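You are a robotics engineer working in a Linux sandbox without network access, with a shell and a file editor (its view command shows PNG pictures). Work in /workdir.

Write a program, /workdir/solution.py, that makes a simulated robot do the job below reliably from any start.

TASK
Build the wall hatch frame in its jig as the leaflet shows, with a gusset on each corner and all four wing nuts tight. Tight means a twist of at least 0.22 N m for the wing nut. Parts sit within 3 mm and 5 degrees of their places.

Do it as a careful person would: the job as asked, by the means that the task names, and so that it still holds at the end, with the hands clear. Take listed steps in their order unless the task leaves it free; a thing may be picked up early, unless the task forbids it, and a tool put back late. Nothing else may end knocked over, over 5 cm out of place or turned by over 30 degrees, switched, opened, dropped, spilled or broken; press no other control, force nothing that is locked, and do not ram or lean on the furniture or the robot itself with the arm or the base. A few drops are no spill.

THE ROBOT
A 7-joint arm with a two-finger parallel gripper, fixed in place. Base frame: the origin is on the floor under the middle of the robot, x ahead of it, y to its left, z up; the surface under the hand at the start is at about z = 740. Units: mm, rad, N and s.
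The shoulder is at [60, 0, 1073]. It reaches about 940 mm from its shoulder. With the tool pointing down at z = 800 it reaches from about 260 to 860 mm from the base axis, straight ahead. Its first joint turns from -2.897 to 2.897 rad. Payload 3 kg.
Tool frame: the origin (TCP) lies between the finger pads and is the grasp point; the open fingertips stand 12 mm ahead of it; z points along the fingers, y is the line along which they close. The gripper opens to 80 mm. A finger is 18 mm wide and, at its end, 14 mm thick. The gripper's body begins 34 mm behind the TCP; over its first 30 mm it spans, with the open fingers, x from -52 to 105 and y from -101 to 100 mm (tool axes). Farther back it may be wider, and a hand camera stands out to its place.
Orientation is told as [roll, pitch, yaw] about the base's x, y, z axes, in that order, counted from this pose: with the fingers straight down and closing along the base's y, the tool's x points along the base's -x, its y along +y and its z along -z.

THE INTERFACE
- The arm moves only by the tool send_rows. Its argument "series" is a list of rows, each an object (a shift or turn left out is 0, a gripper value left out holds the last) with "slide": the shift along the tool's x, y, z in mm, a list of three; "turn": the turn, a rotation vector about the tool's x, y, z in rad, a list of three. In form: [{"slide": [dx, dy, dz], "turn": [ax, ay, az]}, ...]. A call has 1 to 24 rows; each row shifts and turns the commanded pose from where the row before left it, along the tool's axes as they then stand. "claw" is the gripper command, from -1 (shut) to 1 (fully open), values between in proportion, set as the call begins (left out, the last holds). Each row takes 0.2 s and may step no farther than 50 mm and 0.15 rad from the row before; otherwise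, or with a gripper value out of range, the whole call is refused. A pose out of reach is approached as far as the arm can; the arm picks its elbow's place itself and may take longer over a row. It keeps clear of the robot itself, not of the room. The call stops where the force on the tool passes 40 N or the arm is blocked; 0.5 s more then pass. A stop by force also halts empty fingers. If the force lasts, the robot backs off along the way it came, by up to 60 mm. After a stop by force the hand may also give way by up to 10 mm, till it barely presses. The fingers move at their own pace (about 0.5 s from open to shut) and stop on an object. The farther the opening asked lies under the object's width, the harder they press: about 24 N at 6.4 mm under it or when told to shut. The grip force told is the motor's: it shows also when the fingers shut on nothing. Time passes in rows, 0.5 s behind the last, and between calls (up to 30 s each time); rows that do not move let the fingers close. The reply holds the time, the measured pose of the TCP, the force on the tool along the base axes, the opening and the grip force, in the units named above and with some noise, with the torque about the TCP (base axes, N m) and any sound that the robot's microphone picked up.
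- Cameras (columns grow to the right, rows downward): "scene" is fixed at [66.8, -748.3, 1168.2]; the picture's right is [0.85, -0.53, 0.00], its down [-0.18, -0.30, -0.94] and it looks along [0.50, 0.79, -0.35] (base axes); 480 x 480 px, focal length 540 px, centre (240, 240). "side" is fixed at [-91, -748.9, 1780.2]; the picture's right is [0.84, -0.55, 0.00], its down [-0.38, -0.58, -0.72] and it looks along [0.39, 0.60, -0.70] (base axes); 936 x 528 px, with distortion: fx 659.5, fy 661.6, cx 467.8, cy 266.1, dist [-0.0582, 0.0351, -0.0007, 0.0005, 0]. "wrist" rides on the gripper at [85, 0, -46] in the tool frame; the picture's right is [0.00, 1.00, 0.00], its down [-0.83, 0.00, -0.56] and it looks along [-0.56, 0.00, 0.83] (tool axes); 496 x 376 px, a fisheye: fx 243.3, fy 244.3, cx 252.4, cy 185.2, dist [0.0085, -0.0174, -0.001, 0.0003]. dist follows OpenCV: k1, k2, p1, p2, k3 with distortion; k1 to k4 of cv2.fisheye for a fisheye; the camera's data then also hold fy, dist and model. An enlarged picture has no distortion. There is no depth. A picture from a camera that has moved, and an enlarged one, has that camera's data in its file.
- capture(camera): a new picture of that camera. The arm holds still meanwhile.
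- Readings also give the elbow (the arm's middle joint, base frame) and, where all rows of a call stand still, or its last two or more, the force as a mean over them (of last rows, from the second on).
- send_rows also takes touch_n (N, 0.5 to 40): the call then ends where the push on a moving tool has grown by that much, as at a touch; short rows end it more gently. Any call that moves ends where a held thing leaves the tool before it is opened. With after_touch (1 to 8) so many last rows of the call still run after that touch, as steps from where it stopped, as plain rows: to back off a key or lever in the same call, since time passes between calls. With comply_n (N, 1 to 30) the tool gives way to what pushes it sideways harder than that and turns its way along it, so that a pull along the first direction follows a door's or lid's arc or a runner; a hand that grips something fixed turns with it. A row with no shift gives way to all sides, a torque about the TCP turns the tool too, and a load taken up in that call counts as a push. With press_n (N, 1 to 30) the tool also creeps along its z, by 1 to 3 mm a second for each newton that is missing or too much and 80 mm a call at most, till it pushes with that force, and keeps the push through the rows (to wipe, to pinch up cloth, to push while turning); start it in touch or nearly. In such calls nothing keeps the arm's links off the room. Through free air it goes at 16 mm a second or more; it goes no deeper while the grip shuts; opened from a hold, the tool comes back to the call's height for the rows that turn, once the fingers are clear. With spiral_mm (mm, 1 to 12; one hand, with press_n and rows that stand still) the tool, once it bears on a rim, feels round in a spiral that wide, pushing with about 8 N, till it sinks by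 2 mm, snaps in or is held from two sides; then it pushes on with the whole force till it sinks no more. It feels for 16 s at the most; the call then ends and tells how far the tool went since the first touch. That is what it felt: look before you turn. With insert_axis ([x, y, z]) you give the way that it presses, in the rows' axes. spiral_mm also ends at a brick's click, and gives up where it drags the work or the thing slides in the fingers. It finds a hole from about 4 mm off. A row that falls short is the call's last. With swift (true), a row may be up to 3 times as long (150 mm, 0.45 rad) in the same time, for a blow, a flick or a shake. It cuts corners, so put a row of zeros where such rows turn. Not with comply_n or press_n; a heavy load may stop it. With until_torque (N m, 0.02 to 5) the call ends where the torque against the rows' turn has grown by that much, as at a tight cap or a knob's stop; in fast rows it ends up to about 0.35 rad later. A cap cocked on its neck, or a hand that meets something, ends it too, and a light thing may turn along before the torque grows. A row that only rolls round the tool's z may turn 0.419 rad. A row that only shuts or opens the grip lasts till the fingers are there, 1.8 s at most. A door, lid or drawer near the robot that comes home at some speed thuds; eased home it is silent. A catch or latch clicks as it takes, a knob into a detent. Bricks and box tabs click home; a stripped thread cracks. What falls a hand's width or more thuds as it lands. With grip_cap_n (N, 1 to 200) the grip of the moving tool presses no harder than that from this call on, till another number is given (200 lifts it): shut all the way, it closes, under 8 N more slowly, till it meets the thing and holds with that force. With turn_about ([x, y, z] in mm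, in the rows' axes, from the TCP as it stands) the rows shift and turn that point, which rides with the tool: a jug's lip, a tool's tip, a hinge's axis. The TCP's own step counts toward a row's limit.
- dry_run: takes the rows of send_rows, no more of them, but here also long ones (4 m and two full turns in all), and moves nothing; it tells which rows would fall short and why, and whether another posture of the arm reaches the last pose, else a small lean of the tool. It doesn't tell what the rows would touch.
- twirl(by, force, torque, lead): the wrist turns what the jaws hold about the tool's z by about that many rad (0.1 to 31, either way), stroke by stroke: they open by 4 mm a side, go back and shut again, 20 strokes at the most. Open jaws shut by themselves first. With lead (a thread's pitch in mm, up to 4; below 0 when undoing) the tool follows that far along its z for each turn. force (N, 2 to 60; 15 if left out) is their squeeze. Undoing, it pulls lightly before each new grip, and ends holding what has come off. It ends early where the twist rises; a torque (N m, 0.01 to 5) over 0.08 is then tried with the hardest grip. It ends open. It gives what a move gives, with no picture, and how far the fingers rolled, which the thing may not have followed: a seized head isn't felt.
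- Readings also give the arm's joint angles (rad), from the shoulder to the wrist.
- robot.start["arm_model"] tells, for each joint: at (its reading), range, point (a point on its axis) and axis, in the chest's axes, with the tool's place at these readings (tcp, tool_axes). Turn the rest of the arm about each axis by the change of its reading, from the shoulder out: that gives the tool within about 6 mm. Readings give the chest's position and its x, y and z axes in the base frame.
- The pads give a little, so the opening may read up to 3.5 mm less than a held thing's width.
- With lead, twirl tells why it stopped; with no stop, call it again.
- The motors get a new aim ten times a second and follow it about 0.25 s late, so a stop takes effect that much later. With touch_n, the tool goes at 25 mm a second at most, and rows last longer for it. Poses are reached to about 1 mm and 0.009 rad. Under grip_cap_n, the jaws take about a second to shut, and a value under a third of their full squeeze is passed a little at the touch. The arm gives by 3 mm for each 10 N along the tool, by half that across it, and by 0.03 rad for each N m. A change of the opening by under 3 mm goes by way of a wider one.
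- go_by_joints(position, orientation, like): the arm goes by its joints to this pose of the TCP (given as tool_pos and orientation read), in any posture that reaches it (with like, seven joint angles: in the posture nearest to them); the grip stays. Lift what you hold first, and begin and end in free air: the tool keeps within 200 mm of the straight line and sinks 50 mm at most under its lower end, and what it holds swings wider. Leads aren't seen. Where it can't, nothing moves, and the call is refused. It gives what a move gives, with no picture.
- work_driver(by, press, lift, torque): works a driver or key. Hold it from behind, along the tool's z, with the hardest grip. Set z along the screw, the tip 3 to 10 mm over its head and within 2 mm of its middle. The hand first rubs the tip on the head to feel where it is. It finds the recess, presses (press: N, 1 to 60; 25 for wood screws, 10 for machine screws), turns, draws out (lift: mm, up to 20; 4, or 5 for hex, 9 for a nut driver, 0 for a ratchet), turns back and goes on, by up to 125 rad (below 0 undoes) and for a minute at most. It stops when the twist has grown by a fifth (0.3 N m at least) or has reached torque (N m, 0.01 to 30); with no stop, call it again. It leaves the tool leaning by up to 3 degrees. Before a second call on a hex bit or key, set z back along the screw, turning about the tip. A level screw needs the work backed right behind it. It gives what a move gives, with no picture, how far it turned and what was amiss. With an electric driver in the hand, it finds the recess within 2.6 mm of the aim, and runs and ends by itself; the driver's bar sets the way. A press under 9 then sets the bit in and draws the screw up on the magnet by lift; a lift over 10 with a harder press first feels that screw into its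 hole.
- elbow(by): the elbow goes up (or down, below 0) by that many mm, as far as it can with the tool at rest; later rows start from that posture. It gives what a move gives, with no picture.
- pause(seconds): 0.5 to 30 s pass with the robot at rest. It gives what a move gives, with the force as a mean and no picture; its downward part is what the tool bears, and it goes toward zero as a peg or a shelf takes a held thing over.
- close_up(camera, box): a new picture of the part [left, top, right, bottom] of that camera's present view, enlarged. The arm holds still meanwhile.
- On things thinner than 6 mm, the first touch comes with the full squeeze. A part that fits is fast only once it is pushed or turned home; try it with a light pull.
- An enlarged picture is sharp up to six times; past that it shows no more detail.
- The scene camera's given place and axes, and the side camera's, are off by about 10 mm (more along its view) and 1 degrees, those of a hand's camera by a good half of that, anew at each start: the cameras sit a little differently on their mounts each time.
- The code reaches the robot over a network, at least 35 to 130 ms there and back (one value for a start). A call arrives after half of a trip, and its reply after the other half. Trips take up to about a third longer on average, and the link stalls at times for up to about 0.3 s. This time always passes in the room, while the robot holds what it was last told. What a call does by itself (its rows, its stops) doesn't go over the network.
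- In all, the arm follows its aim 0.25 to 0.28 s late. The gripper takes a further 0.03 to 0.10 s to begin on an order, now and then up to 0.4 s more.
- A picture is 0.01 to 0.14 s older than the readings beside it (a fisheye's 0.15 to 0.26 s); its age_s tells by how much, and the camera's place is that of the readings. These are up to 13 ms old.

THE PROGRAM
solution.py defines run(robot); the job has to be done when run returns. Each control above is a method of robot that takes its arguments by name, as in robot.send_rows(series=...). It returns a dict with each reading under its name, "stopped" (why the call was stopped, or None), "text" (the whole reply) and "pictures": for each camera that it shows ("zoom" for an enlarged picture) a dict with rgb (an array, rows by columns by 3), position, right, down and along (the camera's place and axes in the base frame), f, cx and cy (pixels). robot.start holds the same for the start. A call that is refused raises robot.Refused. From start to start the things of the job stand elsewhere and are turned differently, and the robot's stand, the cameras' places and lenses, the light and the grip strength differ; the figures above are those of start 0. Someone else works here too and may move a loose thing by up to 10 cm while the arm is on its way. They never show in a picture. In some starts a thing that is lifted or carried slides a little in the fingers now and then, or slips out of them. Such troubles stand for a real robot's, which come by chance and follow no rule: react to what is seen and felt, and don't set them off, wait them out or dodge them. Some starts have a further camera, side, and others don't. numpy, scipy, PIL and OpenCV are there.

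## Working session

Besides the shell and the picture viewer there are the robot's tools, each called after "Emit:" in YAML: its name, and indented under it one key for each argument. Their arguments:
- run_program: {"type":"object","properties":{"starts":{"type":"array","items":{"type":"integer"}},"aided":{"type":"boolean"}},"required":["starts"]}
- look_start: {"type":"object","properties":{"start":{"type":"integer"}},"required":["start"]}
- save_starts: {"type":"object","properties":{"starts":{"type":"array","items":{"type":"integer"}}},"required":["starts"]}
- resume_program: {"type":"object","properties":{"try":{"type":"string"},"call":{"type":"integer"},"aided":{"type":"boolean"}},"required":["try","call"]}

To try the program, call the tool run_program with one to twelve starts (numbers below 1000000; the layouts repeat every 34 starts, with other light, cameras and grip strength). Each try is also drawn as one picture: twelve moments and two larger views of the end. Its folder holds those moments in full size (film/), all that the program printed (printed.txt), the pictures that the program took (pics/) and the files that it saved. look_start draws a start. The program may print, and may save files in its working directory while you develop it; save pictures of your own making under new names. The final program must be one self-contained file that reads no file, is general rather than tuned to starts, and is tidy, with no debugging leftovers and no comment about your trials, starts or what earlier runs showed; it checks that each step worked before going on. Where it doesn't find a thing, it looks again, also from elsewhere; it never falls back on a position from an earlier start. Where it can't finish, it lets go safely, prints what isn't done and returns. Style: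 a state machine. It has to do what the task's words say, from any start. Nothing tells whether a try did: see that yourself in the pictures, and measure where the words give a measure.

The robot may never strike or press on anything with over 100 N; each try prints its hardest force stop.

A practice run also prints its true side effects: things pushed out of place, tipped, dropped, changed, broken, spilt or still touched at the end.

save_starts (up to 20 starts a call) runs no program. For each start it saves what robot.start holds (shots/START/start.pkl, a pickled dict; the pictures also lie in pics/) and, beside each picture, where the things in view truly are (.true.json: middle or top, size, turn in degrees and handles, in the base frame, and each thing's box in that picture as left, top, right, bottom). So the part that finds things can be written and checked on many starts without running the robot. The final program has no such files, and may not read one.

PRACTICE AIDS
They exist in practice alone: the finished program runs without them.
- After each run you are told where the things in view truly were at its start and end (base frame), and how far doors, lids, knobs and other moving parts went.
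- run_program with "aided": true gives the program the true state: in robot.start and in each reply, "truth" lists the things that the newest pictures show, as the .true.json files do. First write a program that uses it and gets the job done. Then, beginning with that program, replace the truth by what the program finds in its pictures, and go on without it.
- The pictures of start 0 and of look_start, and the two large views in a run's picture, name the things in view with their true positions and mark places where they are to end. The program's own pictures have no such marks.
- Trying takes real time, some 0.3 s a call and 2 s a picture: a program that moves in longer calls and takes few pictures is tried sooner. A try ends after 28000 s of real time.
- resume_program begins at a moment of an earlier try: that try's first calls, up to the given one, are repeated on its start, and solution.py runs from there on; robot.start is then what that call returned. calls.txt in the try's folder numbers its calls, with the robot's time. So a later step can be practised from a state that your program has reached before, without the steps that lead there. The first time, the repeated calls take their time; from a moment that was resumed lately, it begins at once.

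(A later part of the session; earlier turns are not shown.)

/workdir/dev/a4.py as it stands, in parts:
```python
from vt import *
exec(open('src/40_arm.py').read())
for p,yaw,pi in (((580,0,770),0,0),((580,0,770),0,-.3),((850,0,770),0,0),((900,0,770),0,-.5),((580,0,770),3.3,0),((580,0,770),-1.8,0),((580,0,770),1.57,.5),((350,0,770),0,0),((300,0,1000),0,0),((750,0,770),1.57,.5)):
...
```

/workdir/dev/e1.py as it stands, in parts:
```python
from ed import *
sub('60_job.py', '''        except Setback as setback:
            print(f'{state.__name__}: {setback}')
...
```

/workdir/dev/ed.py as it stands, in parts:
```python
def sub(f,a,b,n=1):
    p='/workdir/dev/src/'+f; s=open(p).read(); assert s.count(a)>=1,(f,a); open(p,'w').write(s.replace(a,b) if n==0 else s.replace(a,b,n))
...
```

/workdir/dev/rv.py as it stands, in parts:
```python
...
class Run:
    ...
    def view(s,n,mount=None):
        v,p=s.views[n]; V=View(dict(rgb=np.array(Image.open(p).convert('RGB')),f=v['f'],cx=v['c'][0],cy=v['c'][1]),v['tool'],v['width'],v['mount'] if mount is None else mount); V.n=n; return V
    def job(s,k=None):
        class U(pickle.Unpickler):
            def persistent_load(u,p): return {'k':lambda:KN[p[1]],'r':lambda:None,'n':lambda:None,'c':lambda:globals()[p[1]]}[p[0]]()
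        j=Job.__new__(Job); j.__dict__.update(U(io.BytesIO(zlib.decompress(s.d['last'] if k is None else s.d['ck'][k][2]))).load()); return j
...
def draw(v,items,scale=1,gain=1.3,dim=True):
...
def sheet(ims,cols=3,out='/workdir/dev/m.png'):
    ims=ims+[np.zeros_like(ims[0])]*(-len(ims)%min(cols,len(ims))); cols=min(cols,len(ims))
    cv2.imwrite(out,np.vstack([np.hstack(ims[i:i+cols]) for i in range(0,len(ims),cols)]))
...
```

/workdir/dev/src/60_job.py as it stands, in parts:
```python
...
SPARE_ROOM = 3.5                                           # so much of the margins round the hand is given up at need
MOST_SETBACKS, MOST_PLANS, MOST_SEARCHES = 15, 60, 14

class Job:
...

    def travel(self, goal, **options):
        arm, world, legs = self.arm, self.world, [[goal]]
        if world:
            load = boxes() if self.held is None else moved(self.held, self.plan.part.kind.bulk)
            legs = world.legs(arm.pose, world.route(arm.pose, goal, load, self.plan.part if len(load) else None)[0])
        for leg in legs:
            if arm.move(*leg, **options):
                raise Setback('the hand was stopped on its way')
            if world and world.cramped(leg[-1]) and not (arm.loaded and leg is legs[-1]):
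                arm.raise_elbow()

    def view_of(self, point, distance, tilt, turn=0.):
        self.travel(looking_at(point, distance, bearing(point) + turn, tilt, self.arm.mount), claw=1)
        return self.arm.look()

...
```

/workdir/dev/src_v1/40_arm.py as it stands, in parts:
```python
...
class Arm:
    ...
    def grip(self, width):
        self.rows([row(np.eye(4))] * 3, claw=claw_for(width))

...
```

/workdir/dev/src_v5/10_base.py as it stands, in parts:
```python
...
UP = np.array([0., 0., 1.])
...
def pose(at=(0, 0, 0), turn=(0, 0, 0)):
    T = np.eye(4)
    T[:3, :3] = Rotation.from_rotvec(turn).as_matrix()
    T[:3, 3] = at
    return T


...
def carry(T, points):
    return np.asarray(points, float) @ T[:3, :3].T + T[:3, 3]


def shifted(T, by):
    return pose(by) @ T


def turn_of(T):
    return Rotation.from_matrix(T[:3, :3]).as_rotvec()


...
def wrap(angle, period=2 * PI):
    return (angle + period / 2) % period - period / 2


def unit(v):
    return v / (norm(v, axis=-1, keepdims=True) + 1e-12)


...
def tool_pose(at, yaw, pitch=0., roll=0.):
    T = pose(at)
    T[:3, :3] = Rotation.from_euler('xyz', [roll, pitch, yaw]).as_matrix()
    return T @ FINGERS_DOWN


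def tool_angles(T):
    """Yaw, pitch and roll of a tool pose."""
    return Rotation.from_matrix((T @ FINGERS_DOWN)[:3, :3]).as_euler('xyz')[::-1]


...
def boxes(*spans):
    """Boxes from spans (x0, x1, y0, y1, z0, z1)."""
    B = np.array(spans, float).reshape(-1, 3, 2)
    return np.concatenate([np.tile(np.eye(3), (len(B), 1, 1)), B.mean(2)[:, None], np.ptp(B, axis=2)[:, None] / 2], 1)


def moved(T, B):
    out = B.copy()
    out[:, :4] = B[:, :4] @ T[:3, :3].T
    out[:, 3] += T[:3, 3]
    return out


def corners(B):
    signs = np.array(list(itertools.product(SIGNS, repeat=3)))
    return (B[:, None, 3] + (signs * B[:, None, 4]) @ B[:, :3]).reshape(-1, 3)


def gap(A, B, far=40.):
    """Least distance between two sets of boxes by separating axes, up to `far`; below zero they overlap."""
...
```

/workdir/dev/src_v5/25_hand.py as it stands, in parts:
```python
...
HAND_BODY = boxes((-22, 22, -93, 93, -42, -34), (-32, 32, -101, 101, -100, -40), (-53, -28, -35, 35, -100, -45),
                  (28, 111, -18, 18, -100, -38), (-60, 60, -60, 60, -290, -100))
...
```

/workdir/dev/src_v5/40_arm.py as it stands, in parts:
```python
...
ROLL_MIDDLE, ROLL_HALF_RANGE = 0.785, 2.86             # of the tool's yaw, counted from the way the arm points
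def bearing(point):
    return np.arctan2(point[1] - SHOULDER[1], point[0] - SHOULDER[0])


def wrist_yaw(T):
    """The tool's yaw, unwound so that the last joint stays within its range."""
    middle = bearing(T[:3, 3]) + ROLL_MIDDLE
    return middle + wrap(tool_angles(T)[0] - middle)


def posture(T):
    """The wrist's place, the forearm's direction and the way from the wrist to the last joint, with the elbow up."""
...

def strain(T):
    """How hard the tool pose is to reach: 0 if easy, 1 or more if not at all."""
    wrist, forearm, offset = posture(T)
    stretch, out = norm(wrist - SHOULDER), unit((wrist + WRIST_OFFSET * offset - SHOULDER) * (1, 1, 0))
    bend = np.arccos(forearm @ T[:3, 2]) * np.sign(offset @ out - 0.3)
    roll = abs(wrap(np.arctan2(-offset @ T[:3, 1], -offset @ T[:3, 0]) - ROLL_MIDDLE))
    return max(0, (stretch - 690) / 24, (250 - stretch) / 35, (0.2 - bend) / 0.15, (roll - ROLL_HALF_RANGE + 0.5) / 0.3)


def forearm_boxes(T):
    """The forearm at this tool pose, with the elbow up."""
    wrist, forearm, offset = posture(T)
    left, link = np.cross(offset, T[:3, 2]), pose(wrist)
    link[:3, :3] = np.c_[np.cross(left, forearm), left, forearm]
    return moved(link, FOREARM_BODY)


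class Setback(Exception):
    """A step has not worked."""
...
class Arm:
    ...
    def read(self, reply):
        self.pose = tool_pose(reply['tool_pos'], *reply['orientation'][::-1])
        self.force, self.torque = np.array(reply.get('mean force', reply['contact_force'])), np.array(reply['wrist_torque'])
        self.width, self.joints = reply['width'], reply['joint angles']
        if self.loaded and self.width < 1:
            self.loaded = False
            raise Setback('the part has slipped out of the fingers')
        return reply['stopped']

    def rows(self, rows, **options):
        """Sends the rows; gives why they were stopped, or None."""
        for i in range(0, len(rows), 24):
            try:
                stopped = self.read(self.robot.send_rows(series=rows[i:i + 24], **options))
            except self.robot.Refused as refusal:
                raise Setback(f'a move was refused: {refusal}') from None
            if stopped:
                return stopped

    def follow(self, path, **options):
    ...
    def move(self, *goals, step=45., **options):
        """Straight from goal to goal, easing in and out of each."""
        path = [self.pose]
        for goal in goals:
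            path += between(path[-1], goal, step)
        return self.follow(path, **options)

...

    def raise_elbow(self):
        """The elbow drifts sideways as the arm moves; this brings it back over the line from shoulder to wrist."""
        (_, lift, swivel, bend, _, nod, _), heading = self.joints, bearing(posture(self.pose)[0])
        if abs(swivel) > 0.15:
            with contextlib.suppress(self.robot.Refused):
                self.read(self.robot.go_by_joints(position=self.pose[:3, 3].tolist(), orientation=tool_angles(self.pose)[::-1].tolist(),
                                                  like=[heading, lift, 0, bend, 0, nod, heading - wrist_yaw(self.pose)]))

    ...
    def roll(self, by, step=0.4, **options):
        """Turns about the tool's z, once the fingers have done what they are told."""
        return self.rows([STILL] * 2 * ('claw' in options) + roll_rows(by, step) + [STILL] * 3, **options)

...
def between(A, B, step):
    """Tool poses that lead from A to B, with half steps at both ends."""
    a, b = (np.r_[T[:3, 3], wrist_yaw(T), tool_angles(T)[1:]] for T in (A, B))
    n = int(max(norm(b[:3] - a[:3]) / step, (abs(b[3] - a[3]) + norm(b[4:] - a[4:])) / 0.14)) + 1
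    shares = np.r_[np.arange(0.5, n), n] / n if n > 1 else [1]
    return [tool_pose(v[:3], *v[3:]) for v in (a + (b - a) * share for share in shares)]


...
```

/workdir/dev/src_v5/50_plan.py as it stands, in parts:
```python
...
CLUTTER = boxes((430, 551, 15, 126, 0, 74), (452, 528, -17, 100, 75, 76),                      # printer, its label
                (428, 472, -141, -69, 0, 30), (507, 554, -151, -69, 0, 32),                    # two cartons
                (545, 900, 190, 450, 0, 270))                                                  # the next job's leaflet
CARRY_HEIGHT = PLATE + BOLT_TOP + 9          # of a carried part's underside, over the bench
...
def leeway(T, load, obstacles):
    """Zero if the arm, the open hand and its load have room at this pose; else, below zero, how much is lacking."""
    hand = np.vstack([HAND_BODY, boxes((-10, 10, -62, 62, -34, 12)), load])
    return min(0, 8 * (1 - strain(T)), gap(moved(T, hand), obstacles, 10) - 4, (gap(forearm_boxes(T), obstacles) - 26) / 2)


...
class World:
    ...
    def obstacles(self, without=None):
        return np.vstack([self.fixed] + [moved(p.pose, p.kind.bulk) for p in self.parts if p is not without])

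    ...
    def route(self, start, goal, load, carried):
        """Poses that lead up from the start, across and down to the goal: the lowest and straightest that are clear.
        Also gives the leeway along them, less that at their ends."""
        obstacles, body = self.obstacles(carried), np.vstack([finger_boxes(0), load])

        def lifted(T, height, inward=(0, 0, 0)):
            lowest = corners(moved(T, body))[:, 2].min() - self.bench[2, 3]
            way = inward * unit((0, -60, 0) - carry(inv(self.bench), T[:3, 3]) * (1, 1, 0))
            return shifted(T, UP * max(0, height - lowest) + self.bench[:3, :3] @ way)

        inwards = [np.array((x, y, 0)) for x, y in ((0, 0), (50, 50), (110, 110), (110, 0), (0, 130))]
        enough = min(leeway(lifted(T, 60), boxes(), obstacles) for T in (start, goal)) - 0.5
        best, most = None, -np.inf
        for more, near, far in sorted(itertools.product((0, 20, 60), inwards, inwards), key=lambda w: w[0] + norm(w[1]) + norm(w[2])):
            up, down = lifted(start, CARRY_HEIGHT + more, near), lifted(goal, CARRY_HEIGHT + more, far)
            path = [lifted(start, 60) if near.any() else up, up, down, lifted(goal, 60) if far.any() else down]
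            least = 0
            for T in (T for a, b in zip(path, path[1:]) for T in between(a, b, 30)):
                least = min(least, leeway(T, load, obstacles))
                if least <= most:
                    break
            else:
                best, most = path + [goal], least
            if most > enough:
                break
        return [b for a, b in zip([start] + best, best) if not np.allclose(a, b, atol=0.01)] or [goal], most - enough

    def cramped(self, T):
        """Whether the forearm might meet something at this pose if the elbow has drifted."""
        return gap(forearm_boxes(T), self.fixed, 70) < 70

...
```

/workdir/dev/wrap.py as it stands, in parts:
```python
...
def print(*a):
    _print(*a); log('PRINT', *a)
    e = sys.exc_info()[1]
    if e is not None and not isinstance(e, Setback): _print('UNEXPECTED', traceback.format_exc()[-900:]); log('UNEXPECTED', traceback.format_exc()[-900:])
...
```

View /workdir/runs/039_start30/film.png

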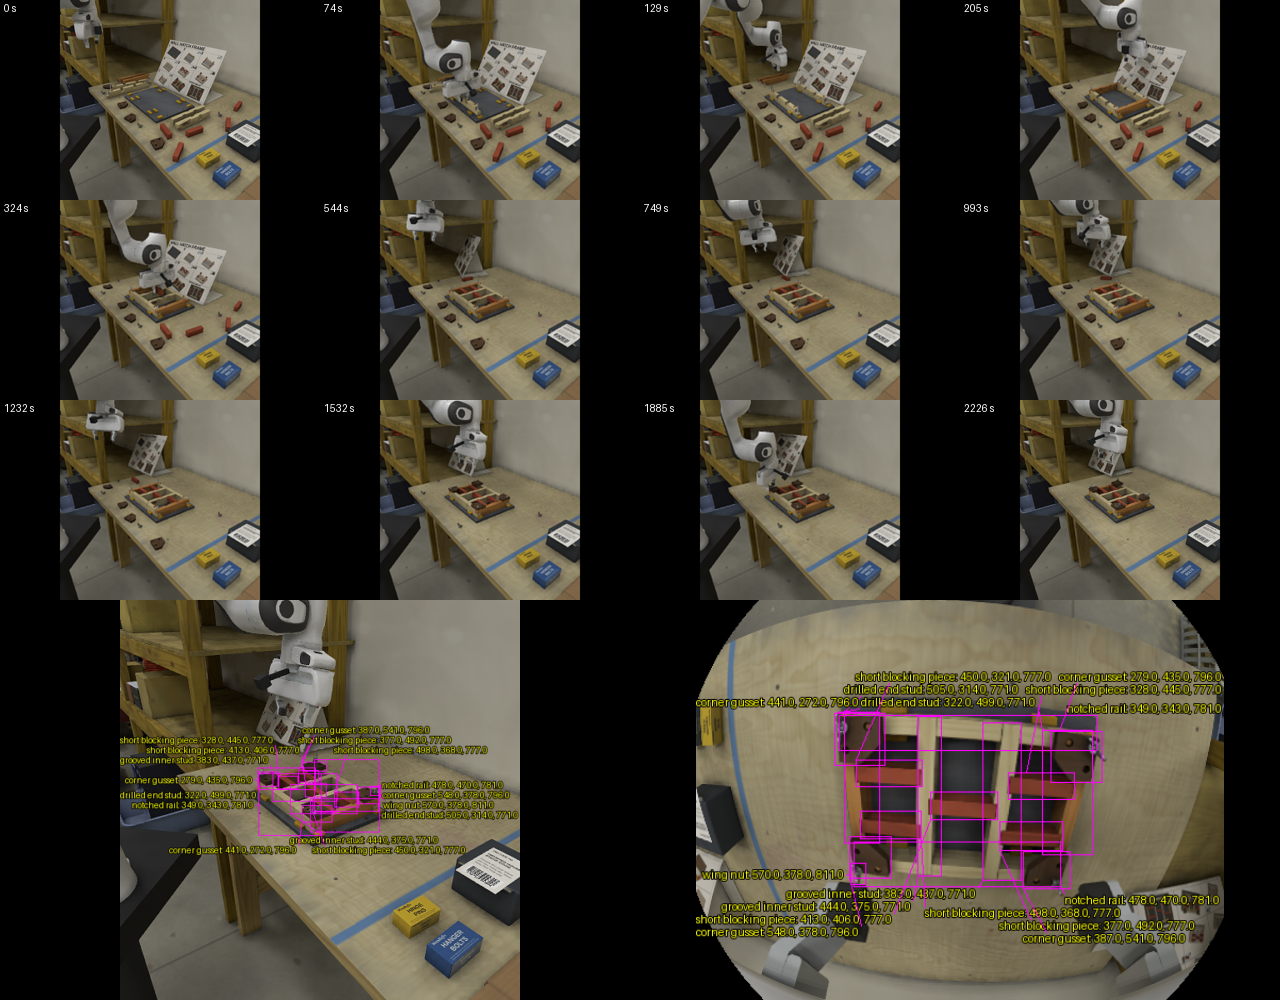

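```bash
cd /workdir/dev; export OMP_NUM_THREADS=1 OPENBLAS_NUM_THREADS=1; cat > q2.py <<'E'
from rv import *
R=Run('039_start30'); j=R.job(98); w=j.world; plan=j.plan
J=inv(j.jig)
print('leaflet boxes',corners(moved(J,w.clutter[len(CLUTTER):])).min(0),corners(moved(J,w.clutter[len(CLUTTER):])).max(0))
goal=shifted(plan.goal@inv(j.held),UP*22); load=moved(j.held,plan.part.kind.bulk)
path,lw=w.route(j.arm.pose,goal,load,plan.part); print('leeway',lw)
obs=w.obstacles(plan.part); leaf=w.clutter[len(CLUTTER):]
for a,b in zip([j.arm.pose]+path,path):
    print('leg')
    for T in between(a,b,45):
        print((J@T)[:3,3].round(0),tool_angles(J@T).round(2),'strain %.2f'%strain(T),'hand %.0f load %.0f fore %.0f  leeway %.1f'%(gap(moved(T,HAND_BODY),leaf),gap(moved(T,load),leaf),gap(forearm_boxes(T),leaf),leeway(T,load,obs)))
for n,name,kw,r in R.d['calls']:
    if 243<=n<=270 and name!='close_up': print(n,r['time'],name,r['tool_pos'],r['orientation'],r['joint angles'],r['elbow'],r['contact_force'])
sheet([draw(R.view(n),[]) for n in (247,265,270,272,274,276)])
E
python3 q2.py; cat src/25_hand.py | head -40; grep -n "LEAFLET" src/*.py
```

```text
leaflet boxes [-264.323  139.113  -25.399] [173.067 333.813 256.862]
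leeway -9.94767954360626
leg
[297. 265.  28.] [-1.26  0.74  0.02] strain 0.34 hand 33 load 40 fore 40  leeway 0.0
[297. 265.  58.] [-1.26  0.74  0.02] strain 0.39 hand 33 load 40 fore 40  leeway 0.0
[297. 265.  73.] [-1.26  0.74  0.02] strain 0.43 hand 33 load 40 fore 40  leeway 0.0
leg
[297. 249.  79.] [-1.26  0.74  0.02] strain 0.22 hand 32 load 40 fore 40  leeway 0.0
[297. 217.  92.] [-1.26  0.74  0.02] strain 0.00 hand 40 load 40 fore 40  leeway 0.0
[297. 185. 104.] [-1.26  0.74  0.02] strain 0.00 hand 40 load 40 fore 40  leeway 0.0
[297. 169. 111.] [-1.26  0.74  0.02] strain 0.00 hand 40 load 40 fore 40  leeway 0.0
leg
[276. 167. 111.] [-1.27  0.74  0.02] strain 0.00 hand 40 load 40 fore 40  leeway 0.0
[235. 162. 111.] [-1.29  0.74  0.01] strain 0.00 hand 40 load 38 fore 40  leeway 0.0
[193. 157. 111.] [-1.31  0.74  0.01] strain 0.00 hand 40 load -2 fore 40  leeway -6.1
[151. 153. 111.] [-1.33  0.74  0.01] strain 0.22 hand 40 load -3 fore 40  leeway -7.3
[109. 148. 111.] [-1.35  0.74  0.01] strain 0.84 hand 40 load -2 fore 40  leeway -6.0
[ 67. 143. 111.] [-1.38  0.74  0.01] strain 1.49 hand 40 load -1 fore 40  leeway -4.8
[ 26. 138. 111.] [-1.4   0.74  0.01] strain 2.20 hand 40 load 1 fore 40  leeway -9.6
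[-16. 134. 111.] [-1.42  0.74  0.01] strain 1.77 hand 40 load 2 fore 40  leeway -6.2
[-58. 129. 111.] [-1.44  0.74  0.01] strain 0.72 hand 40 load 3 fore 40  leeway -0.8
[-100.  124.  111.] [-1.46  0.74  0.01] strain 0.52 hand 40 load 5 fore 40  leeway 0.0
[-142.  120.  111.] [-1.48  0.74  0.  ] strain 0.25 hand 40 load 6 fore 40  leeway 0.0
[-184.  115.  111.] [-1.5   0.74  0.  ] strain 0.03 hand 40 load 7 fore 40  leeway 0.0
[-225.  110.  111.] [-1.52  0.74  0.  ] strain 0.00 hand 40 load 8 fore 40  leeway 0.0
[-267.  106.  111.] [-1.54  0.74  0.  ] strain 0.00 hand 40 load 10 fore 40  leeway 0.0
[-309.  101.  111.] [-1.56  0.74  0.  ] strain 0.00 hand 40 load 40 fore 40  leeway 0.0
[-330.   98.  111.] [-1.57  0.74  0.  ] strain 0.00 hand 40 load 40 fore 40  leeway 0.0
leg
[-330.   98.   92.] [-1.57  0.74  0.  ] strain 0.00 hand 40 load 40 fore 40  leeway 0.0
[-330.   98.   54.] [-1.57  0.74  0.  ] strain 0.00 hand 40 load 40 fore 40  leeway 0.0
[-330.   98.   35.] [-1.57  0.74  0.  ] strain 0.00 hand 40 load 40 fore 40  leeway 0.0
244 458.2 send_rows [555.1, 359.7, 852.6] [0.0, 0.508, 1.796] [0.578, 0.63, 0.188, 1.74, -0.609, 1.14, -0.688] [259.8, 154.1, 1279.3] [-0.2, 0.0, -0.5]
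245 463.7 send_rows [817.3, 386.5, 842.7] [0.002, 0.751, -2.037] [-0.213, 1.531, 1.162, 1.107, -0.986, 0.52, -3.644] [387.0, 9.7, 1053.5] [-0.5, -1.0, 0.1]
246 464.7 send_rows [817.1, 386.6, 842.7] [0.002, 0.751, -2.039] [-0.213, 1.531, 1.162, 1.107, -0.986, 0.52, -3.644] [387.0, 9.7, 1053.5] [0.3, 0.2, 0.5]
248 468.2 send_rows [814.8, 384.3, 784.4] [0.003, 0.745, -2.044] [-0.202, 1.723, 1.292, 1.009, -1.204, 0.553, -3.644] [378.6, 17.2, 1002.4] [0.7, -0.1, -0.6]
249 469.0 send_rows [814.8, 384.3, 784.5] [0.003, 0.745, -2.042] [-0.202, 1.723, 1.292, 1.009, -1.204, 0.553, -3.644] [379.8, 16.2, 1000.8] [1.3, 0.2, -0.7]
250 470.9 send_rows [814.8, 384.3, 784.5] [0.003, 0.745, -2.044] [-0.202, 1.723, 1.292, 1.009, -1.204, 0.553, -3.644] [379.8, 16.2, 1000.8] [0.1, 0.3, 0.9]
251 472.8 send_rows [814.8, 384.3, 784.5] [0.003, 0.745, -2.044] [-0.202, 1.723, 1.292, 1.009, -1.204, 0.553, -3.644] [379.8, 16.2, 1000.8] [0.0, 0.5, -0.1]
252 473.7 send_rows [814.1, 384.5, 778.5] [0.002, 0.745, -2.051] [-0.197, 1.73, 1.285, 1.004, -1.208, 0.543, -3.637] [376.8, 18.3, 999.3] [0.7, -0.2, 0.2]
253 474.5 send_rows [813.5, 383.7, 776.6] [0.003, 0.745, -2.051] [-0.199, 1.731, 1.281, 1.004, -1.208, 0.538, -3.637] [380.4, 16.3, 1000.6] [0.5, 0.5, 0.3]
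254 475.2 send_rows [812.6, 383.5, 773.1] [0.003, 0.745, -2.051] [-0.199, 1.737, 1.278, 1.004, -1.208, 0.534, -3.639] [377.7, 16.3, 995.1] [-0.4, -0.3, 0.2]
255 476.0 send_rows [812.4, 384.0, 769.9] [0.003, 0.745, -2.051] [-0.194, 1.742, 1.278, 0.997, -1.206, 0.531, -3.644] [376.3, 19.8, 996.5] [0.0, -1.1, -0.3]
256 476.8 send_rows [812.1, 383.9, 768.2] [0.003, 0.745, -2.051] [-0.192, 1.744, 1.276, 0.993, -1.203, 0.529, -3.648] [375.2, 19.6, 994.2] [-0.1, -0.5, 0.6]
257 477.7 send_rows [812.2, 384.0, 767.0] [0.01, 0.749, -2.053] [-0.19, 1.74, 1.262, 0.997, -1.206, 0.513, -3.636] [375.2, 19.6, 994.2] [-0.5, 0.2, -0.3]
258 478.4 send_rows [812.0, 384.0, 765.4] [0.009, 0.747, -2.052] [-0.188, 1.744, 1.265, 0.993, -1.203, 0.515, -3.643] [376.0, 19.2, 993.3] [-0.5, -0.8, -0.6]
259 479.2 send_rows [812.1, 383.9, 765.5] [0.009, 0.747, -2.052] [-0.188, 1.744, 1.265, 0.993, -1.203, 0.515, -3.643] [376.0, 19.2, 993.3] [0.3, 0.2, 0.3]
260 480.0 send_rows [811.1, 383.6, 764.4] [0.009, 0.749, -2.053] [-0.192, 1.742, 1.262, 0.998, -1.204, 0.513, -3.637] [377.4, 19.8, 994.0] [-1.0, -0.6, 0.8]
261 480.7 send_rows [811.0, 383.9, 764.5] [0.016, 0.742, -2.047] [-0.188, 1.737, 1.257, 0.998, -1.21, 0.515, -3.632] [375.7, 18.7, 994.2] [-1.3, 0.5, 0.2]
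262 482.1 send_rows [811.2, 383.6, 764.5] [0.016, 0.742, -2.047] [-0.19, 1.737, 1.257, 0.997, -1.208, 0.515, -3.632] [375.7, 18.7, 994.2] [-1.0, 0.5, 0.0]
263 487.9 send_rows [250.7, 710.8, 846.2] [-0.004, 0.742, -2.358] [0.452, 1.203, 1.131, 1.735, -2.091, 1.009, -1.464] [302.0, 199.6, 1152.5] [0.1, -0.1, -0.1]
264 489.2 send_rows [250.0, 710.4, 789.5] [-0.004, 0.742, -2.358] [0.499, 1.285, 1.059, 1.679, -2.18, 0.983, -1.412] [304.7, 212.6, 1120.6] [-0.1, 1.0, 0.0]
266 491.0 send_rows [249.0, 709.3, 774.6] [-0.003, 0.745, -2.358] [0.513, 1.302, 1.037, 1.667, -2.204, 0.972, -1.389] [298.7, 218.6, 1116.9] [-1.8, -0.5, 0.7]
267 492.9 send_rows [249.7, 708.3, 767.5] [-0.003, 0.745, -2.358] [0.518, 1.307, 1.025, 1.66, -2.215, 0.963, -1.379] [302.0, 217.8, 1116.2] [0.1, -0.1, 2.9]
268 494.3 send_rows [250.7, 708.5, 766.3] [-0.003, 0.745, -2.36] [0.52, 1.309, 1.023, 1.656, -2.215, 0.962, -1.379] [303.5, 217.0, 1113.9] [0.1, -0.5, 0.2]
269 495.8 send_rows [250.5, 707.8, 826.2] [-0.002, 0.737, -2.358] [0.468, 1.215, 1.094, 1.726, -2.11, 0.991, -1.438] [304.1, 207.4, 1146.3] [-0.5, 0.0, -0.3]


def finger_boxes(width):
    """The fingers in the tool frame; they grow thicker toward the hand."""
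    steps = (9, 14, -6, 12), (9, 18, -12, -6), (10.5, 22, -18, -12), (10.5, 26, -34, -18)
    return boxes(*[(-x, x, *sorted((s * width / 2, s * (width / 2 + thick))), z0, z1)
                   for s in SIGNS for x, thick, z0, z1 in steps])


HAND_BODY = boxes((-22, 22, -93, 93, -42, -34), (-32, 32, -101, 101, -100, -40), (-53, -28, -35, 35, -100, -45),
                  (28, 111, -18, 18, -100, -38), (-60, 60, -60, 60, -290, -100))
PALM = boxes((-22, 22, -93, 93, -42, -34), (-32, 32, -101, 101, -100, -42))          # what the hand camera sees of it
src/32_parts.py:47:LEAFLET_LEAN = pose(turn=(-0.463, 0, 0))
src/32_parts.py:48:LEAFLET = Kind('leaflet', 1, Shape(12).prism(carry(LEAFLET_LEAN, [(-210, 0, 0), (210, 0, 0), (210, 0, 297), (-210, 0, 297)]),
src/32_parts.py:50:               (0.02, 0.04), (0.06, 0.1), 2 * PI, moved(LEAFLET_LEAN, boxes((-213, 213, -1, 30, 0, 300))))
src/32_parts.py:141:    for T in islice(candidates(LEAFLET, np.eye(4), views, bench, (-300, 300, 125, 350), white, np.arange(-0.5, 0.5, 0.015)), 3):
src/32_parts.py:142:        found += [fit(LEAFLET.shape, T @ flat(dx, 0, 0), views, reaches=(8, 5, 3, 2)) for dx in (-12, 0, 12)]
src/50_plan.py:197:        self.clutter = np.vstack([moved(self.bench, CLUTTER), moved(leaflet, LEAFLET.bulk)])Traceback (most recent call last):
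  File "/workdir/dev/q2.py", line 14, in <module>
    sheet([draw(R.view(n),[]) for n in (247,265,270,272,274,276)])
                ~~~~~~^^^
  File "/workdir/dev/rv.py", line 13, in view
    v,p=s.views[n]; V=View(dict(rgb=np.array(Image.open(p).convert('RGB')),f=v['f'],cx=v['c'][0],cy=v['c'][1]),v['tool'],v['width'],v['mount'] if mount is None else mount); V.n=n; return V
        ~~~~~~~^^^
KeyError: 272
```

View /workdir/dev/m.png

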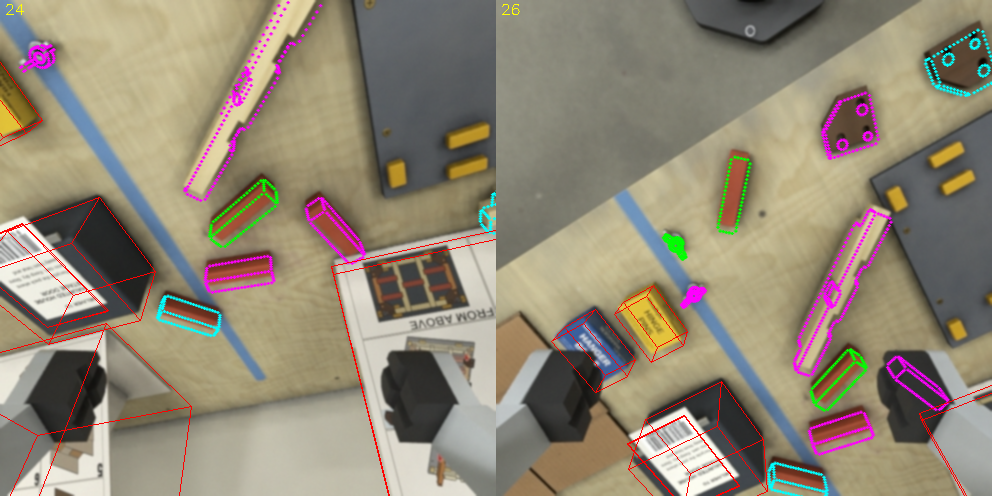

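```bash
cd /workdir/dev; export OMP_NUM_THREADS=1 OPENBLAS_NUM_THREADS=1; cat > fl.py <<'E'
"""fl.py PREFIX...: first and last film frames, blended in red/cyan"""
import sys,glob,cv2,numpy as np
ims=[]
for p in sys.argv[1:]:
  for d in sorted(glob.glob(f'/workdir/runs/{p}*')):
    f=sorted(glob.glob(d+'/film/*.png')); a,b=(cv2.imread(x,0) for x in (f[0],f[-1]))
    im=cv2.resize(np.dstack([b,b,a]),(320,320),interpolation=cv2.INTER_AREA); cv2.putText(im,d.split('/')[-1],(4,312),0,.55,(0,255,255),1); ims.append(im)
ims+=[ims[0]*0]*(-len(ims)%5)
cv2.imwrite('m.png',np.vstack([np.hstack(ims[i:i+5]) for i in range(0,len(ims),5)]))
E
python3 fl.py 029 039
cat > q3.py <<'E'
from rv import *
R=Run('039_start30'); j=R.job(96); w=j.world; plan=j.plan; J=inv(j.jig); hold=plan.grip.hold
path,lw=w.route(plan.part.pose@hold,plan.goal@hold,moved(inv(hold),plan.part.kind.bulk),plan.part); print(lw,[(J@T)[:3,3].round(0) for T in path])
E
python3 q3.py
```

```text
-0.9652848464941961 [array([300., 268.,  69.]), array([300., 172., 107.]), array([-330.,   44.,  107.]), array([-330.,  101.,   69.]), array([-330.,  101.,    9.])]
```

View /workdir/dev/m.png

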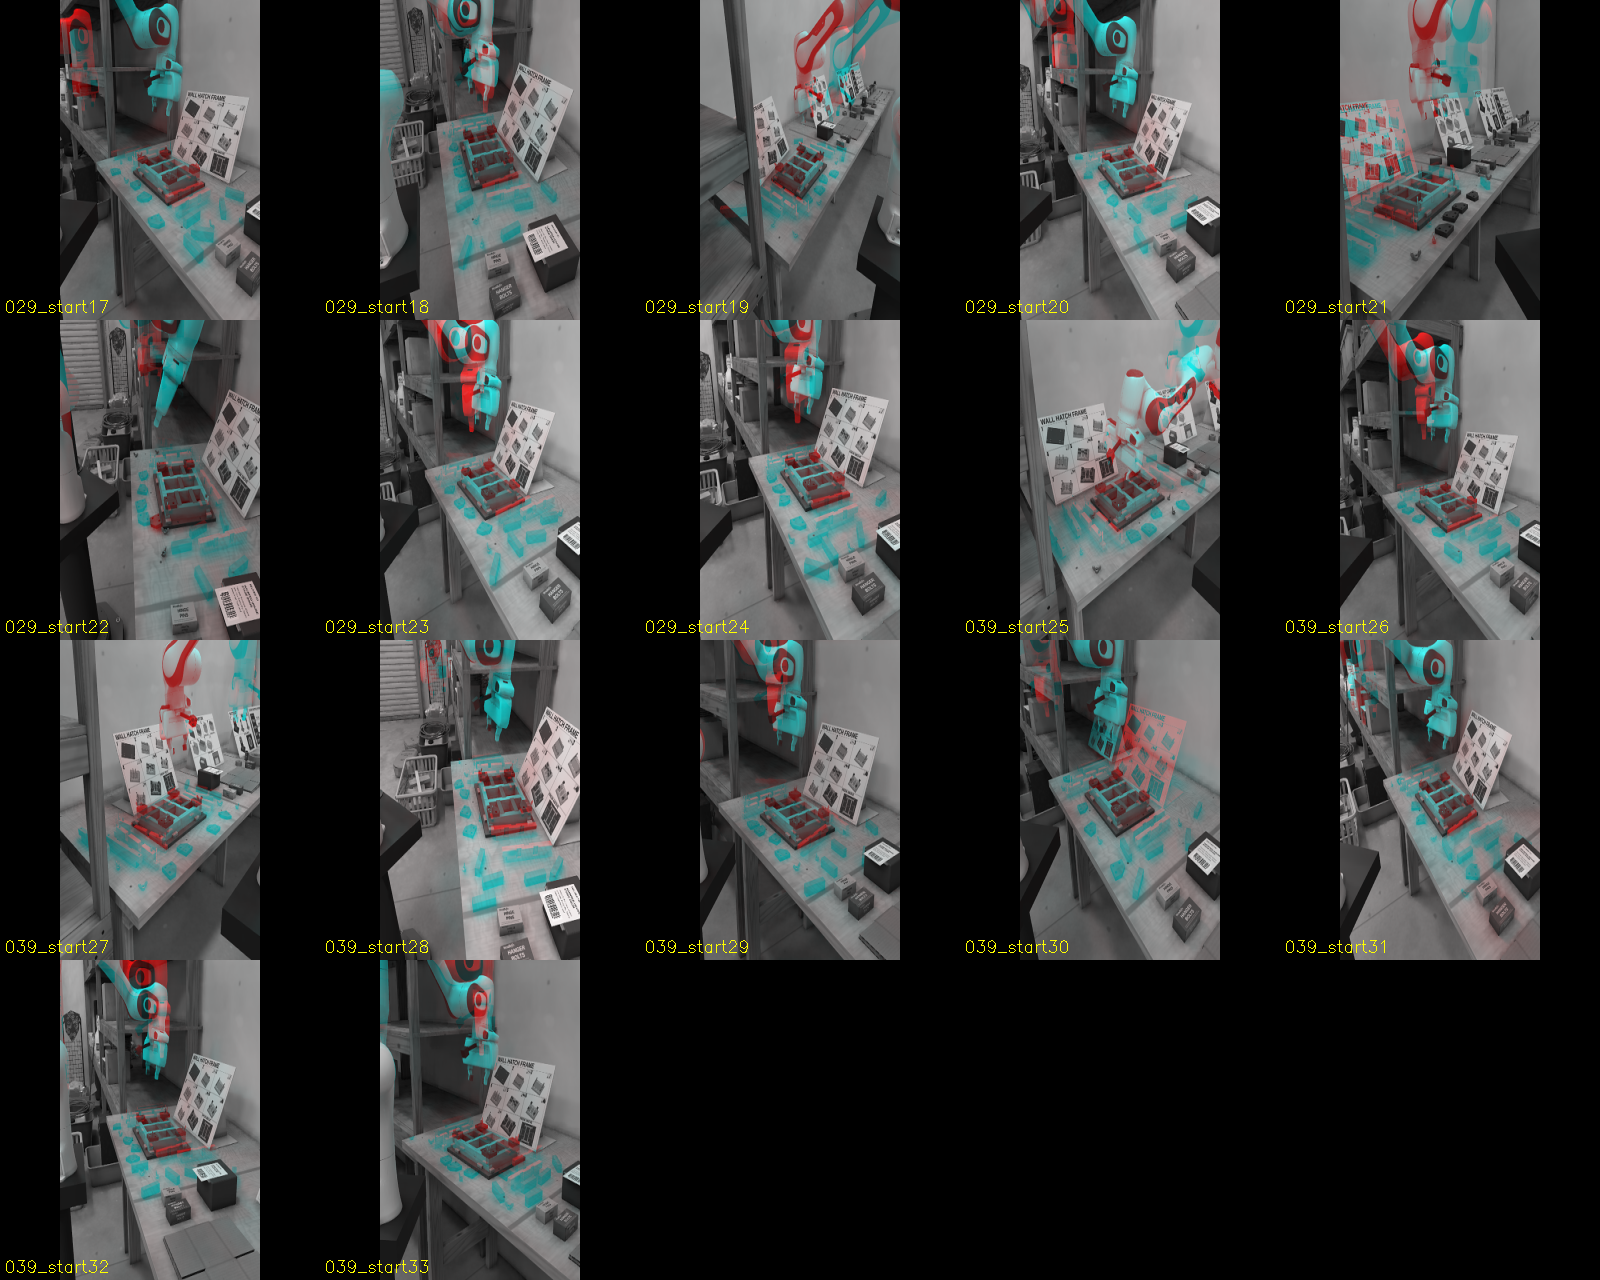

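```bash
cd /workdir/dev; for d in ../runs/025* ../runs/029* ../runs/039*; do echo "$d $(grep -c 'out of reach' $d/log.txt)"; case $d in *039_start25) continue;; esac; awk '/^[0-9]+: /{st=$2} /out of reach/{print "   " st, $0}' $d/log.txt | sed 's/ F\[.*arm can.: / /; s/(1 is at the shoulder)//' | cut -c1-190 | awk '!(s[$1]++>1)'; done
```

```text
../runs/025_start1 0
../runs/025_start2 0
../runs/025_start3 0
../runs/025_start5 0
../runs/025_start6 0
../runs/025_start7 0
../runs/025_start8 0
../runs/025_start9 0
../runs/029_start17 0
../runs/029_start18 0
../runs/029_start19 0
../runs/029_start20 0
../runs/029_start21 0
../runs/029_start22 0
../runs/029_start23 0
../runs/029_start24 10
   grasp   273  touch_n=4 n=6 t503 [255.0 209.0 27.5] o[-.003 .751 -1.199] 'row 2 (row 2: joint 2, 7 at its end ; short by 6.0 mm and 0.0 rad)'}
   grasp   274  n=3 t504 [254.6 208.2 18.9] o[.005 .745 -1.202] 'row 1 (row 1: joint 2, 7 at its end ; short by 11.0 mm and 0.0 rad)'}
../runs/039_start25 26
../runs/039_start26 0
../runs/039_start27 0
../runs/039_start28 0
../runs/039_start29 0
../runs/039_start30 11
   grasp   249  n=3 t469 [299.4 268.0 32.5] o[.003 .745 -1.257] 'row 1 (row 1: joint 2, 7 at its end ; short by 3.0 mm and 0.017 rad)'}
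   grasp   252  touch_n=4 n=6 t474 [298.8 267.6 26.5] o[.002 .745 -1.266] 'row 2 (row 2: joint 2, 7 at its end ; short by 6.0 mm and 0.0 rad)'}
../runs/039_start31 0
../runs/039_start32 0
../runs/039_start33 0
```

```bash
cd /workdir/dev; export OMP_NUM_THREADS=1 OPENBLAS_NUM_THREADS=1; cat > e2.py <<'E'
from ed import *
sub('40_arm.py', '''def wrist_yaw(T):
    """The tool's yaw, unwound so that the last joint stays within its range."""
    middle = bearing(T[:3, 3]) + ROLL_MIDDLE
    return middle + wrap(tool_angles(T)[0] - middle)


''', '')
sub('40_arm.py', '''def strain(T):
''', '''def wrist_roll(T, offset):
    """How far the last joint is from the middle of its range."""
    return wrap(np.arctan2(-offset @ T[:3, 1], -offset @ T[:3, 0]) - ROLL_MIDDLE)


def wrist_yaw(T):
    """The tool's yaw, unwound so that the last joint stays within its range."""
    about = bearing(T[:3, 3]) + ROLL_MIDDLE + wrist_roll(T, posture(T)[2])
    return about + wrap(tool_angles(T)[0] - about)


def strain(T):
''')
sub('40_arm.py', "roll = abs(wrap(np.arctan2(-offset @ T[:3, 1], -offset @ T[:3, 0]) - ROLL_MIDDLE))", "roll = abs(wrist_roll(T, offset))")
sub('40_arm.py', '''        """Sends the rows; gives why they were stopped, or None."""
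        for i in range(0, len(rows), 24):
            try:
                stopped = self.read(self.robot.send_rows(series=rows[i:i + 24], **options))
            except self.robot.Refused as refusal:
                raise Setback(f'a move was refused: {refusal}') from None
            if stopped:
                return stopped
''', '''        """Sends the rows as far as the arm can follow them; gives why they were stopped, or None."""
        for i in range(0, len(rows), 24):
            reply = self.robot.send_rows(series=rows[i:i + 24], **options)
            if self.read(reply) or 'out of reach' in reply['text']:
                return reply['stopped']
''')
sub('40_arm.py', '''        self.width, self.joints = reply['width'], reply['joint angles']
        if self.loaded and self.width < 1:
            self.loaded = False
            raise Setback('the part has slipped out of the fingers')
        return reply['stopped']
''', '''        self.width, self.joints = reply['width'], reply['joint angles']
        if self.loaded and self.width < 1:
            self.loaded = False
            raise Setback('the part has slipped out of the fingers')
        return reply['stopped']
''')
sub('40_arm.py', '''    def raise_elbow(self):
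''', '''    def unwind(self):
        """Brings the last joint back from near an end of its range, and the elbow up."""
        wound = self.joints[6] + ROLL_MIDDLE
        if abs(wound) > ROLL_HALF_RANGE - 0.3:
            self.roll(-np.sign(wound) * 1.2)
        self.raise_elbow()

    def raise_elbow(self):
''')
sub('40_arm.py', "like=[heading, lift, 0, bend, 0, nod, heading - wrist_yaw(self.pose)]))", "like=[heading, lift, 0, bend, 0, nod, spin]))")
sub('40_arm.py', "(_, lift, swivel, bend, _, nod, _), heading = self.joints, bearing(posture(self.pose)[0])\n", "(_, lift, swivel, bend, _, nod, _), (wrist, _, offset) = self.joints, posture(self.pose)\n        heading, spin = bearing(wrist), -ROLL_MIDDLE - wrist_roll(self.pose, offset)\n")

between('60_job.py', '    def travel(self, goal, **options):', '    def view_of(', '''    def legs_to(self, goal):
        arm, world = self.arm, self.world
        if world is None:
            return [[goal]]
        load = boxes() if self.held is None else moved(self.held, self.plan.part.kind.bulk)
        path, room = world.route(arm.pose, goal, load, self.plan.part if len(load) else None)
        if room < NO_WAY:
            raise Setback('there is no clear way')
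        return world.legs(arm.pose, path)

    def travel(self, goal, again=True, **options):
        arm, legs = self.arm, self.legs_to(goal)
        for leg in legs:
            if arm.move(*leg, **options):
                raise Setback('the hand was stopped on its way')
            if norm((arm.pose - leg[-1])[:3, 3]) > 25 or norm(turn_of(inv(arm.pose) @ leg[-1])) > 0.2:
                arm.unwind()
                if again:
                    return self.travel(goal, False, **options)
                raise Setback('the arm does not get there')
            if self.world and self.world.cramped(leg[-1]) and not (arm.loaded and leg is legs[-1]):
                arm.raise_elbow()

''')
sub('60_job.py', "MOST_SETBACKS, MOST_PLANS", "NO_WAY = -5.                                               # with less leeway than this a route would hit something\nMOST_SETBACKS, MOST_PLANS")

sub('50_plan.py', "return min(0, 8 * (1 - strain(T)), gap(", "return min(0, 3 * (1 - strain(T)), gap(")
between('50_plan.py', '        def lifted(T, height, inward=(0, 0, 0)):', '            least = 0\n', '''        def lifted(T, height, inward=(0, 0, 0), upright=False):
            T = tool_pose(T[:3, 3], tool_angles(T)[0]) if upright else T
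            lowest = corners(moved(T, body))[:, 2].min() - self.bench[2, 3]
            way = inward * unit((0, -60, 0) - carry(inv(self.bench), T[:3, 3]) * (1, 1, 0))
            return shifted(T, UP * max(0, height - lowest) + self.bench[:3, :3] @ way)

        inwards = [np.array((x, y, 0)) for x, y in ((0, 0), (50, 50), (110, 110), (110, 0), (0, 130), (0, 220))]
        uprights = {False, max(start[2, 2], goal[2, 2]) > -0.97}
        enough = min(leeway(lifted(T, 60), boxes(), obstacles) for T in (start, goal)) - 0.5
        best, most = None, -np.inf
        for more, near, far, upright in sorted(itertools.product((0, 20, 60), inwards, inwards, uprights),
                                               key=lambda way: way[0] + norm(way[1]) + norm(way[2]) + 100 * way[3]):
            up, down = lifted(start, CARRY_HEIGHT + more, near, upright), lifted(goal, CARRY_HEIGHT + more, far, upright)
            path = [lifted(start, 60) if upright or near.any() else up, up, down, lifted(goal, 60) if upright or far.any() else down]
''')
E
python3 e2.py; cat ed.py; python3 build.py; python3 chk.py; python3 q2.py 2>&1 | head -50; cat > q4.py <<'E'
from rv import *
for run in ('039_start25','039_start30','029_start24','039_start29'):
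  R=Run(run); worst=[]
  for n,name,kw,r in R.d['calls']:
    if 'joint angles' in r:
        T=tool_pose(r['tool_pos'],*r['orientation'][::-1]); pred=-ROLL_MIDDLE-wrist_roll(T,posture(T)[2])
        worst.append((abs(pred-r['joint angles'][6]),n,round(pred,2),r['joint angles'][6],r['joint angles'][2]))
  worst.sort(reverse=True); print(run,[w[1:] for w in worst[:3]],sum(w[0]>3 for w in worst),[w[1:] for w in worst if w[0]<3][:2])
E
python3 q4.py
```

```text
def sub(f,a,b,n=1):
    p='/workdir/dev/src/'+f; s=open(p).read(); assert s.count(a)>=1,(f,a); open(p,'w').write(s.replace(a,b) if n==0 else s.replace(a,b,n))
def between(f,a,b,new):
    """replaces from the start of a up to (not including) b"""
    p='/workdir/dev/src/'+f; s=open(p).read(); i=s.index(a); j=s.index(b,i+1) if b else len(s); open(p,'w').write(s[:i]+new+s[j:])
undefined set()
attrs set()
unused {'persistent_id', '_PIC', 'persistent_load'}
leaflet boxes [-264.323  139.113  -25.399] [173.067 333.813 256.862]
leeway 0.5
leg
[297. 265.  28.] [-1.26  0.74  0.02] strain 0.34 hand 33 load 40 fore 40  leeway 0.0
[297. 265.  58.] [-1.26  0.74  0.02] strain 0.39 hand 33 load 40 fore 40  leeway 0.0
[297. 265.  73.] [-1.26  0.74  0.02] strain 0.43 hand 33 load 40 fore 40  leeway 0.0
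leg
[297. 249.  80.] [-1.26  0.74  0.02] strain 0.22 hand 33 load 40 fore 40  leeway 0.0
[297. 216.  96.] [-1.26  0.74  0.02] strain 0.00 hand 40 load 40 fore 40  leeway 0.0
[297. 184. 112.] [-1.26  0.74  0.02] strain 0.00 hand 40 load 40 fore 40  leeway 0.0
[297. 151. 127.] [-1.26  0.74  0.02] strain 0.00 hand 40 load 40 fore 40  leeway 0.0
[297. 119. 143.] [-1.26  0.74  0.02] strain 0.00 hand 40 load 40 fore 40  leeway 0.0
[297. 103. 151.] [-1.26  0.74  0.02] strain 0.00 hand 40 load 40 fore 40  leeway 0.0
leg
[291. 102. 151.] [-1.19  0.74  0.02] strain 0.00 hand 40 load 40 fore 40  leeway 0.0
[277. 102. 151.] [-1.05  0.74  0.02] strain 0.00 hand 40 load 40 fore 40  leeway 0.0
[264. 101. 151.] [-0.91  0.74  0.02] strain 0.00 hand 40 load 40 fore 40  leeway 0.0
[250. 101. 151.] [-0.78  0.74  0.01] strain 0.00 hand 40 load 40 fore 40  leeway 0.0
[236. 100. 151.] [-0.64  0.74  0.01] strain 0.00 hand 40 load 40 fore 40  leeway 0.0
[223.  99. 151.] [-0.5   0.74  0.01] strain 0.00 hand 40 load 40 fore 40  leeway 0.0
[209.  99. 151.] [-0.36  0.74  0.01] strain 0.00 hand 40 load 40 fore 40  leeway 0.0
[196.  98. 151.] [-0.22  0.74  0.01] strain 0.00 hand 40 load 40 fore 40  leeway 0.0
[182.  98. 151.] [-0.08  0.74  0.01] strain 0.00 hand 40 load 40 fore 40  leeway 0.0
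[169.  97. 151.] [0.06 0.74 0.01] strain 0.00 hand 40 load 40 fore 40  leeway 0.0
[155.  96. 151.] [0.2  0.74 0.01] strain 0.00 hand 40 load 40 fore 40  leeway 0.0
[142.  96. 151.] [0.34 0.74 0.01] strain 0.00 hand 40 load 40 fore 40  leeway 0.0
[128.  95. 151.] [0.47 0.74 0.01] strain 0.00 hand 40 load 40 fore 40  leeway 0.0
[115.  95. 151.] [0.61 0.74 0.01] strain 0.00 hand 40 load 40 fore 40  leeway 0.0
[101.  94. 151.] [0.75 0.74 0.01] strain 0.00 hand 40 load 40 fore 40  leeway 0.0
[ 87.  93. 151.] [0.89 0.74 0.01] strain 0.00 hand 31 load 40 fore 40  leeway 0.0
[ 74.  93. 151.] [1.03 0.74 0.01] strain 0.00 hand 21 load 40 fore 40  leeway 0.0
[ 60.  92. 151.] [1.17 0.74 0.01] strain 0.25 hand 15 load 40 fore 40  leeway 0.0
[ 47.  92. 151.] [1.31 0.74 0.01] strain 0.43 hand 13 load 40 fore 40  leeway 0.0
[ 33.  91. 151.] [1.45 0.74 0.01] strain 0.55 hand 13 load 40 fore 40  leeway 0.0
[ 20.  90. 151.] [1.59 0.74 0.01] strain 0.59 hand 16 load 40 fore 40  leeway 0.0
[  6.  90. 151.] [1.73 0.74 0.01] strain 0.57 hand 15 load 40 fore 40  leeway 0.0
[ -7.  89. 151.] [1.86 0.74 0.01] strain 0.47 hand 11 load 40 fore 40  leeway 0.0
[-21.  89. 151.] [2.   0.74 0.01] strain 0.30 hand 10 load 40 fore 40  leeway 0.0
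[-34.  88. 151.] [2.14 0.74 0.01] strain 0.06 hand 12 load 40 fore 40  leeway 0.0
[-48.  87. 151.] [2.28 0.74 0.01] strain 0.00 hand 17 load 40 fore 40  leeway 0.0
[-61.  87. 151.] [2.42 0.74 0.01] strain 0.00 hand 25 load 40 fore 40  leeway 0.0
[-75.  86. 151.] [2.56 0.74 0.01] strain 0.00 hand 34 load 40 fore 40  leeway 0.0
[-89.  86. 151.] [2.7  0.74 0.01] strain 0.00 hand 34 load 40 fore 40  leeway 0.0
[-102.   85.  151.] [2.84 0.74 0.01] strain 0.00 hand 34 load 40 fore 40  leeway 0.0
[-116.   84.  151.] [2.98 0.74 0.  ] strain 0.00 hand 35 load 40 fore 40  leeway 0.0
[-129.   84.  151.] [3.11 0.74 0.  ] strain 0.00 hand 39 load 40 fore 40  leeway 0.0
[-143.   83.  151.] [-3.03  0.74  0.  ] strain 0.00 hand 40 load 40 fore 40  leeway 0.0
[-156.   83.  151.] [-2.89  0.74  0.  ] strain 0.00 hand 40 load 40 fore 40  leeway 0.0
[-170.   82.  151.] [-2.75  0.74  0.  ] strain 0.00 hand 40 load 40 fore 40  leeway 0.0
[-183.   81.  151.] [-2.61  0.74  0.  ] strain 0.00 hand 40 load 40 fore 40  leeway 0.0
039_start25 [(543, np.float64(1.7), -3.641, 1.496), (650, np.float64(1.7), -3.646, 1.433), (638, np.float64(1.69), -3.648, 1.445)] 62 [(486, np.float64(-0.05), 0.864, 0.206), (485, np.float64(-0.04), 0.86, 0.208)]
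039_start30 [(246, np.float64(1.72), -3.644, 1.162), (245, np.float64(1.72), -3.644, 1.162), (251, np.float64(1.68), -3.644, 1.292)] 17 [(703, np.float64(1.16), 0.564, -0.361), (702, np.float64(1.16), 0.564, -0.361)]
029_start24 [(270, np.float64(1.85), -3.639, 1.044), (275, np.float64(1.83), -3.646, 1.246), (277, np.float64(1.82), -3.646, 1.244)] 19 [(323, np.float64(0.09), 0.747, 0.628), (322, np.float64(0.09), 0.747, 0.628)]
039_start29 [(391, np.float64(-0.46), -1.173, 0.737), (395, np.float64(-0.99), -1.361, 0.876), (394, np.float64(-1.0), -1.363, 0.873)] 0 [(391, np.float64(-0.46), -1.173, 0.737), (395, np.float64(-0.99), -1.361, 0.876)]
```

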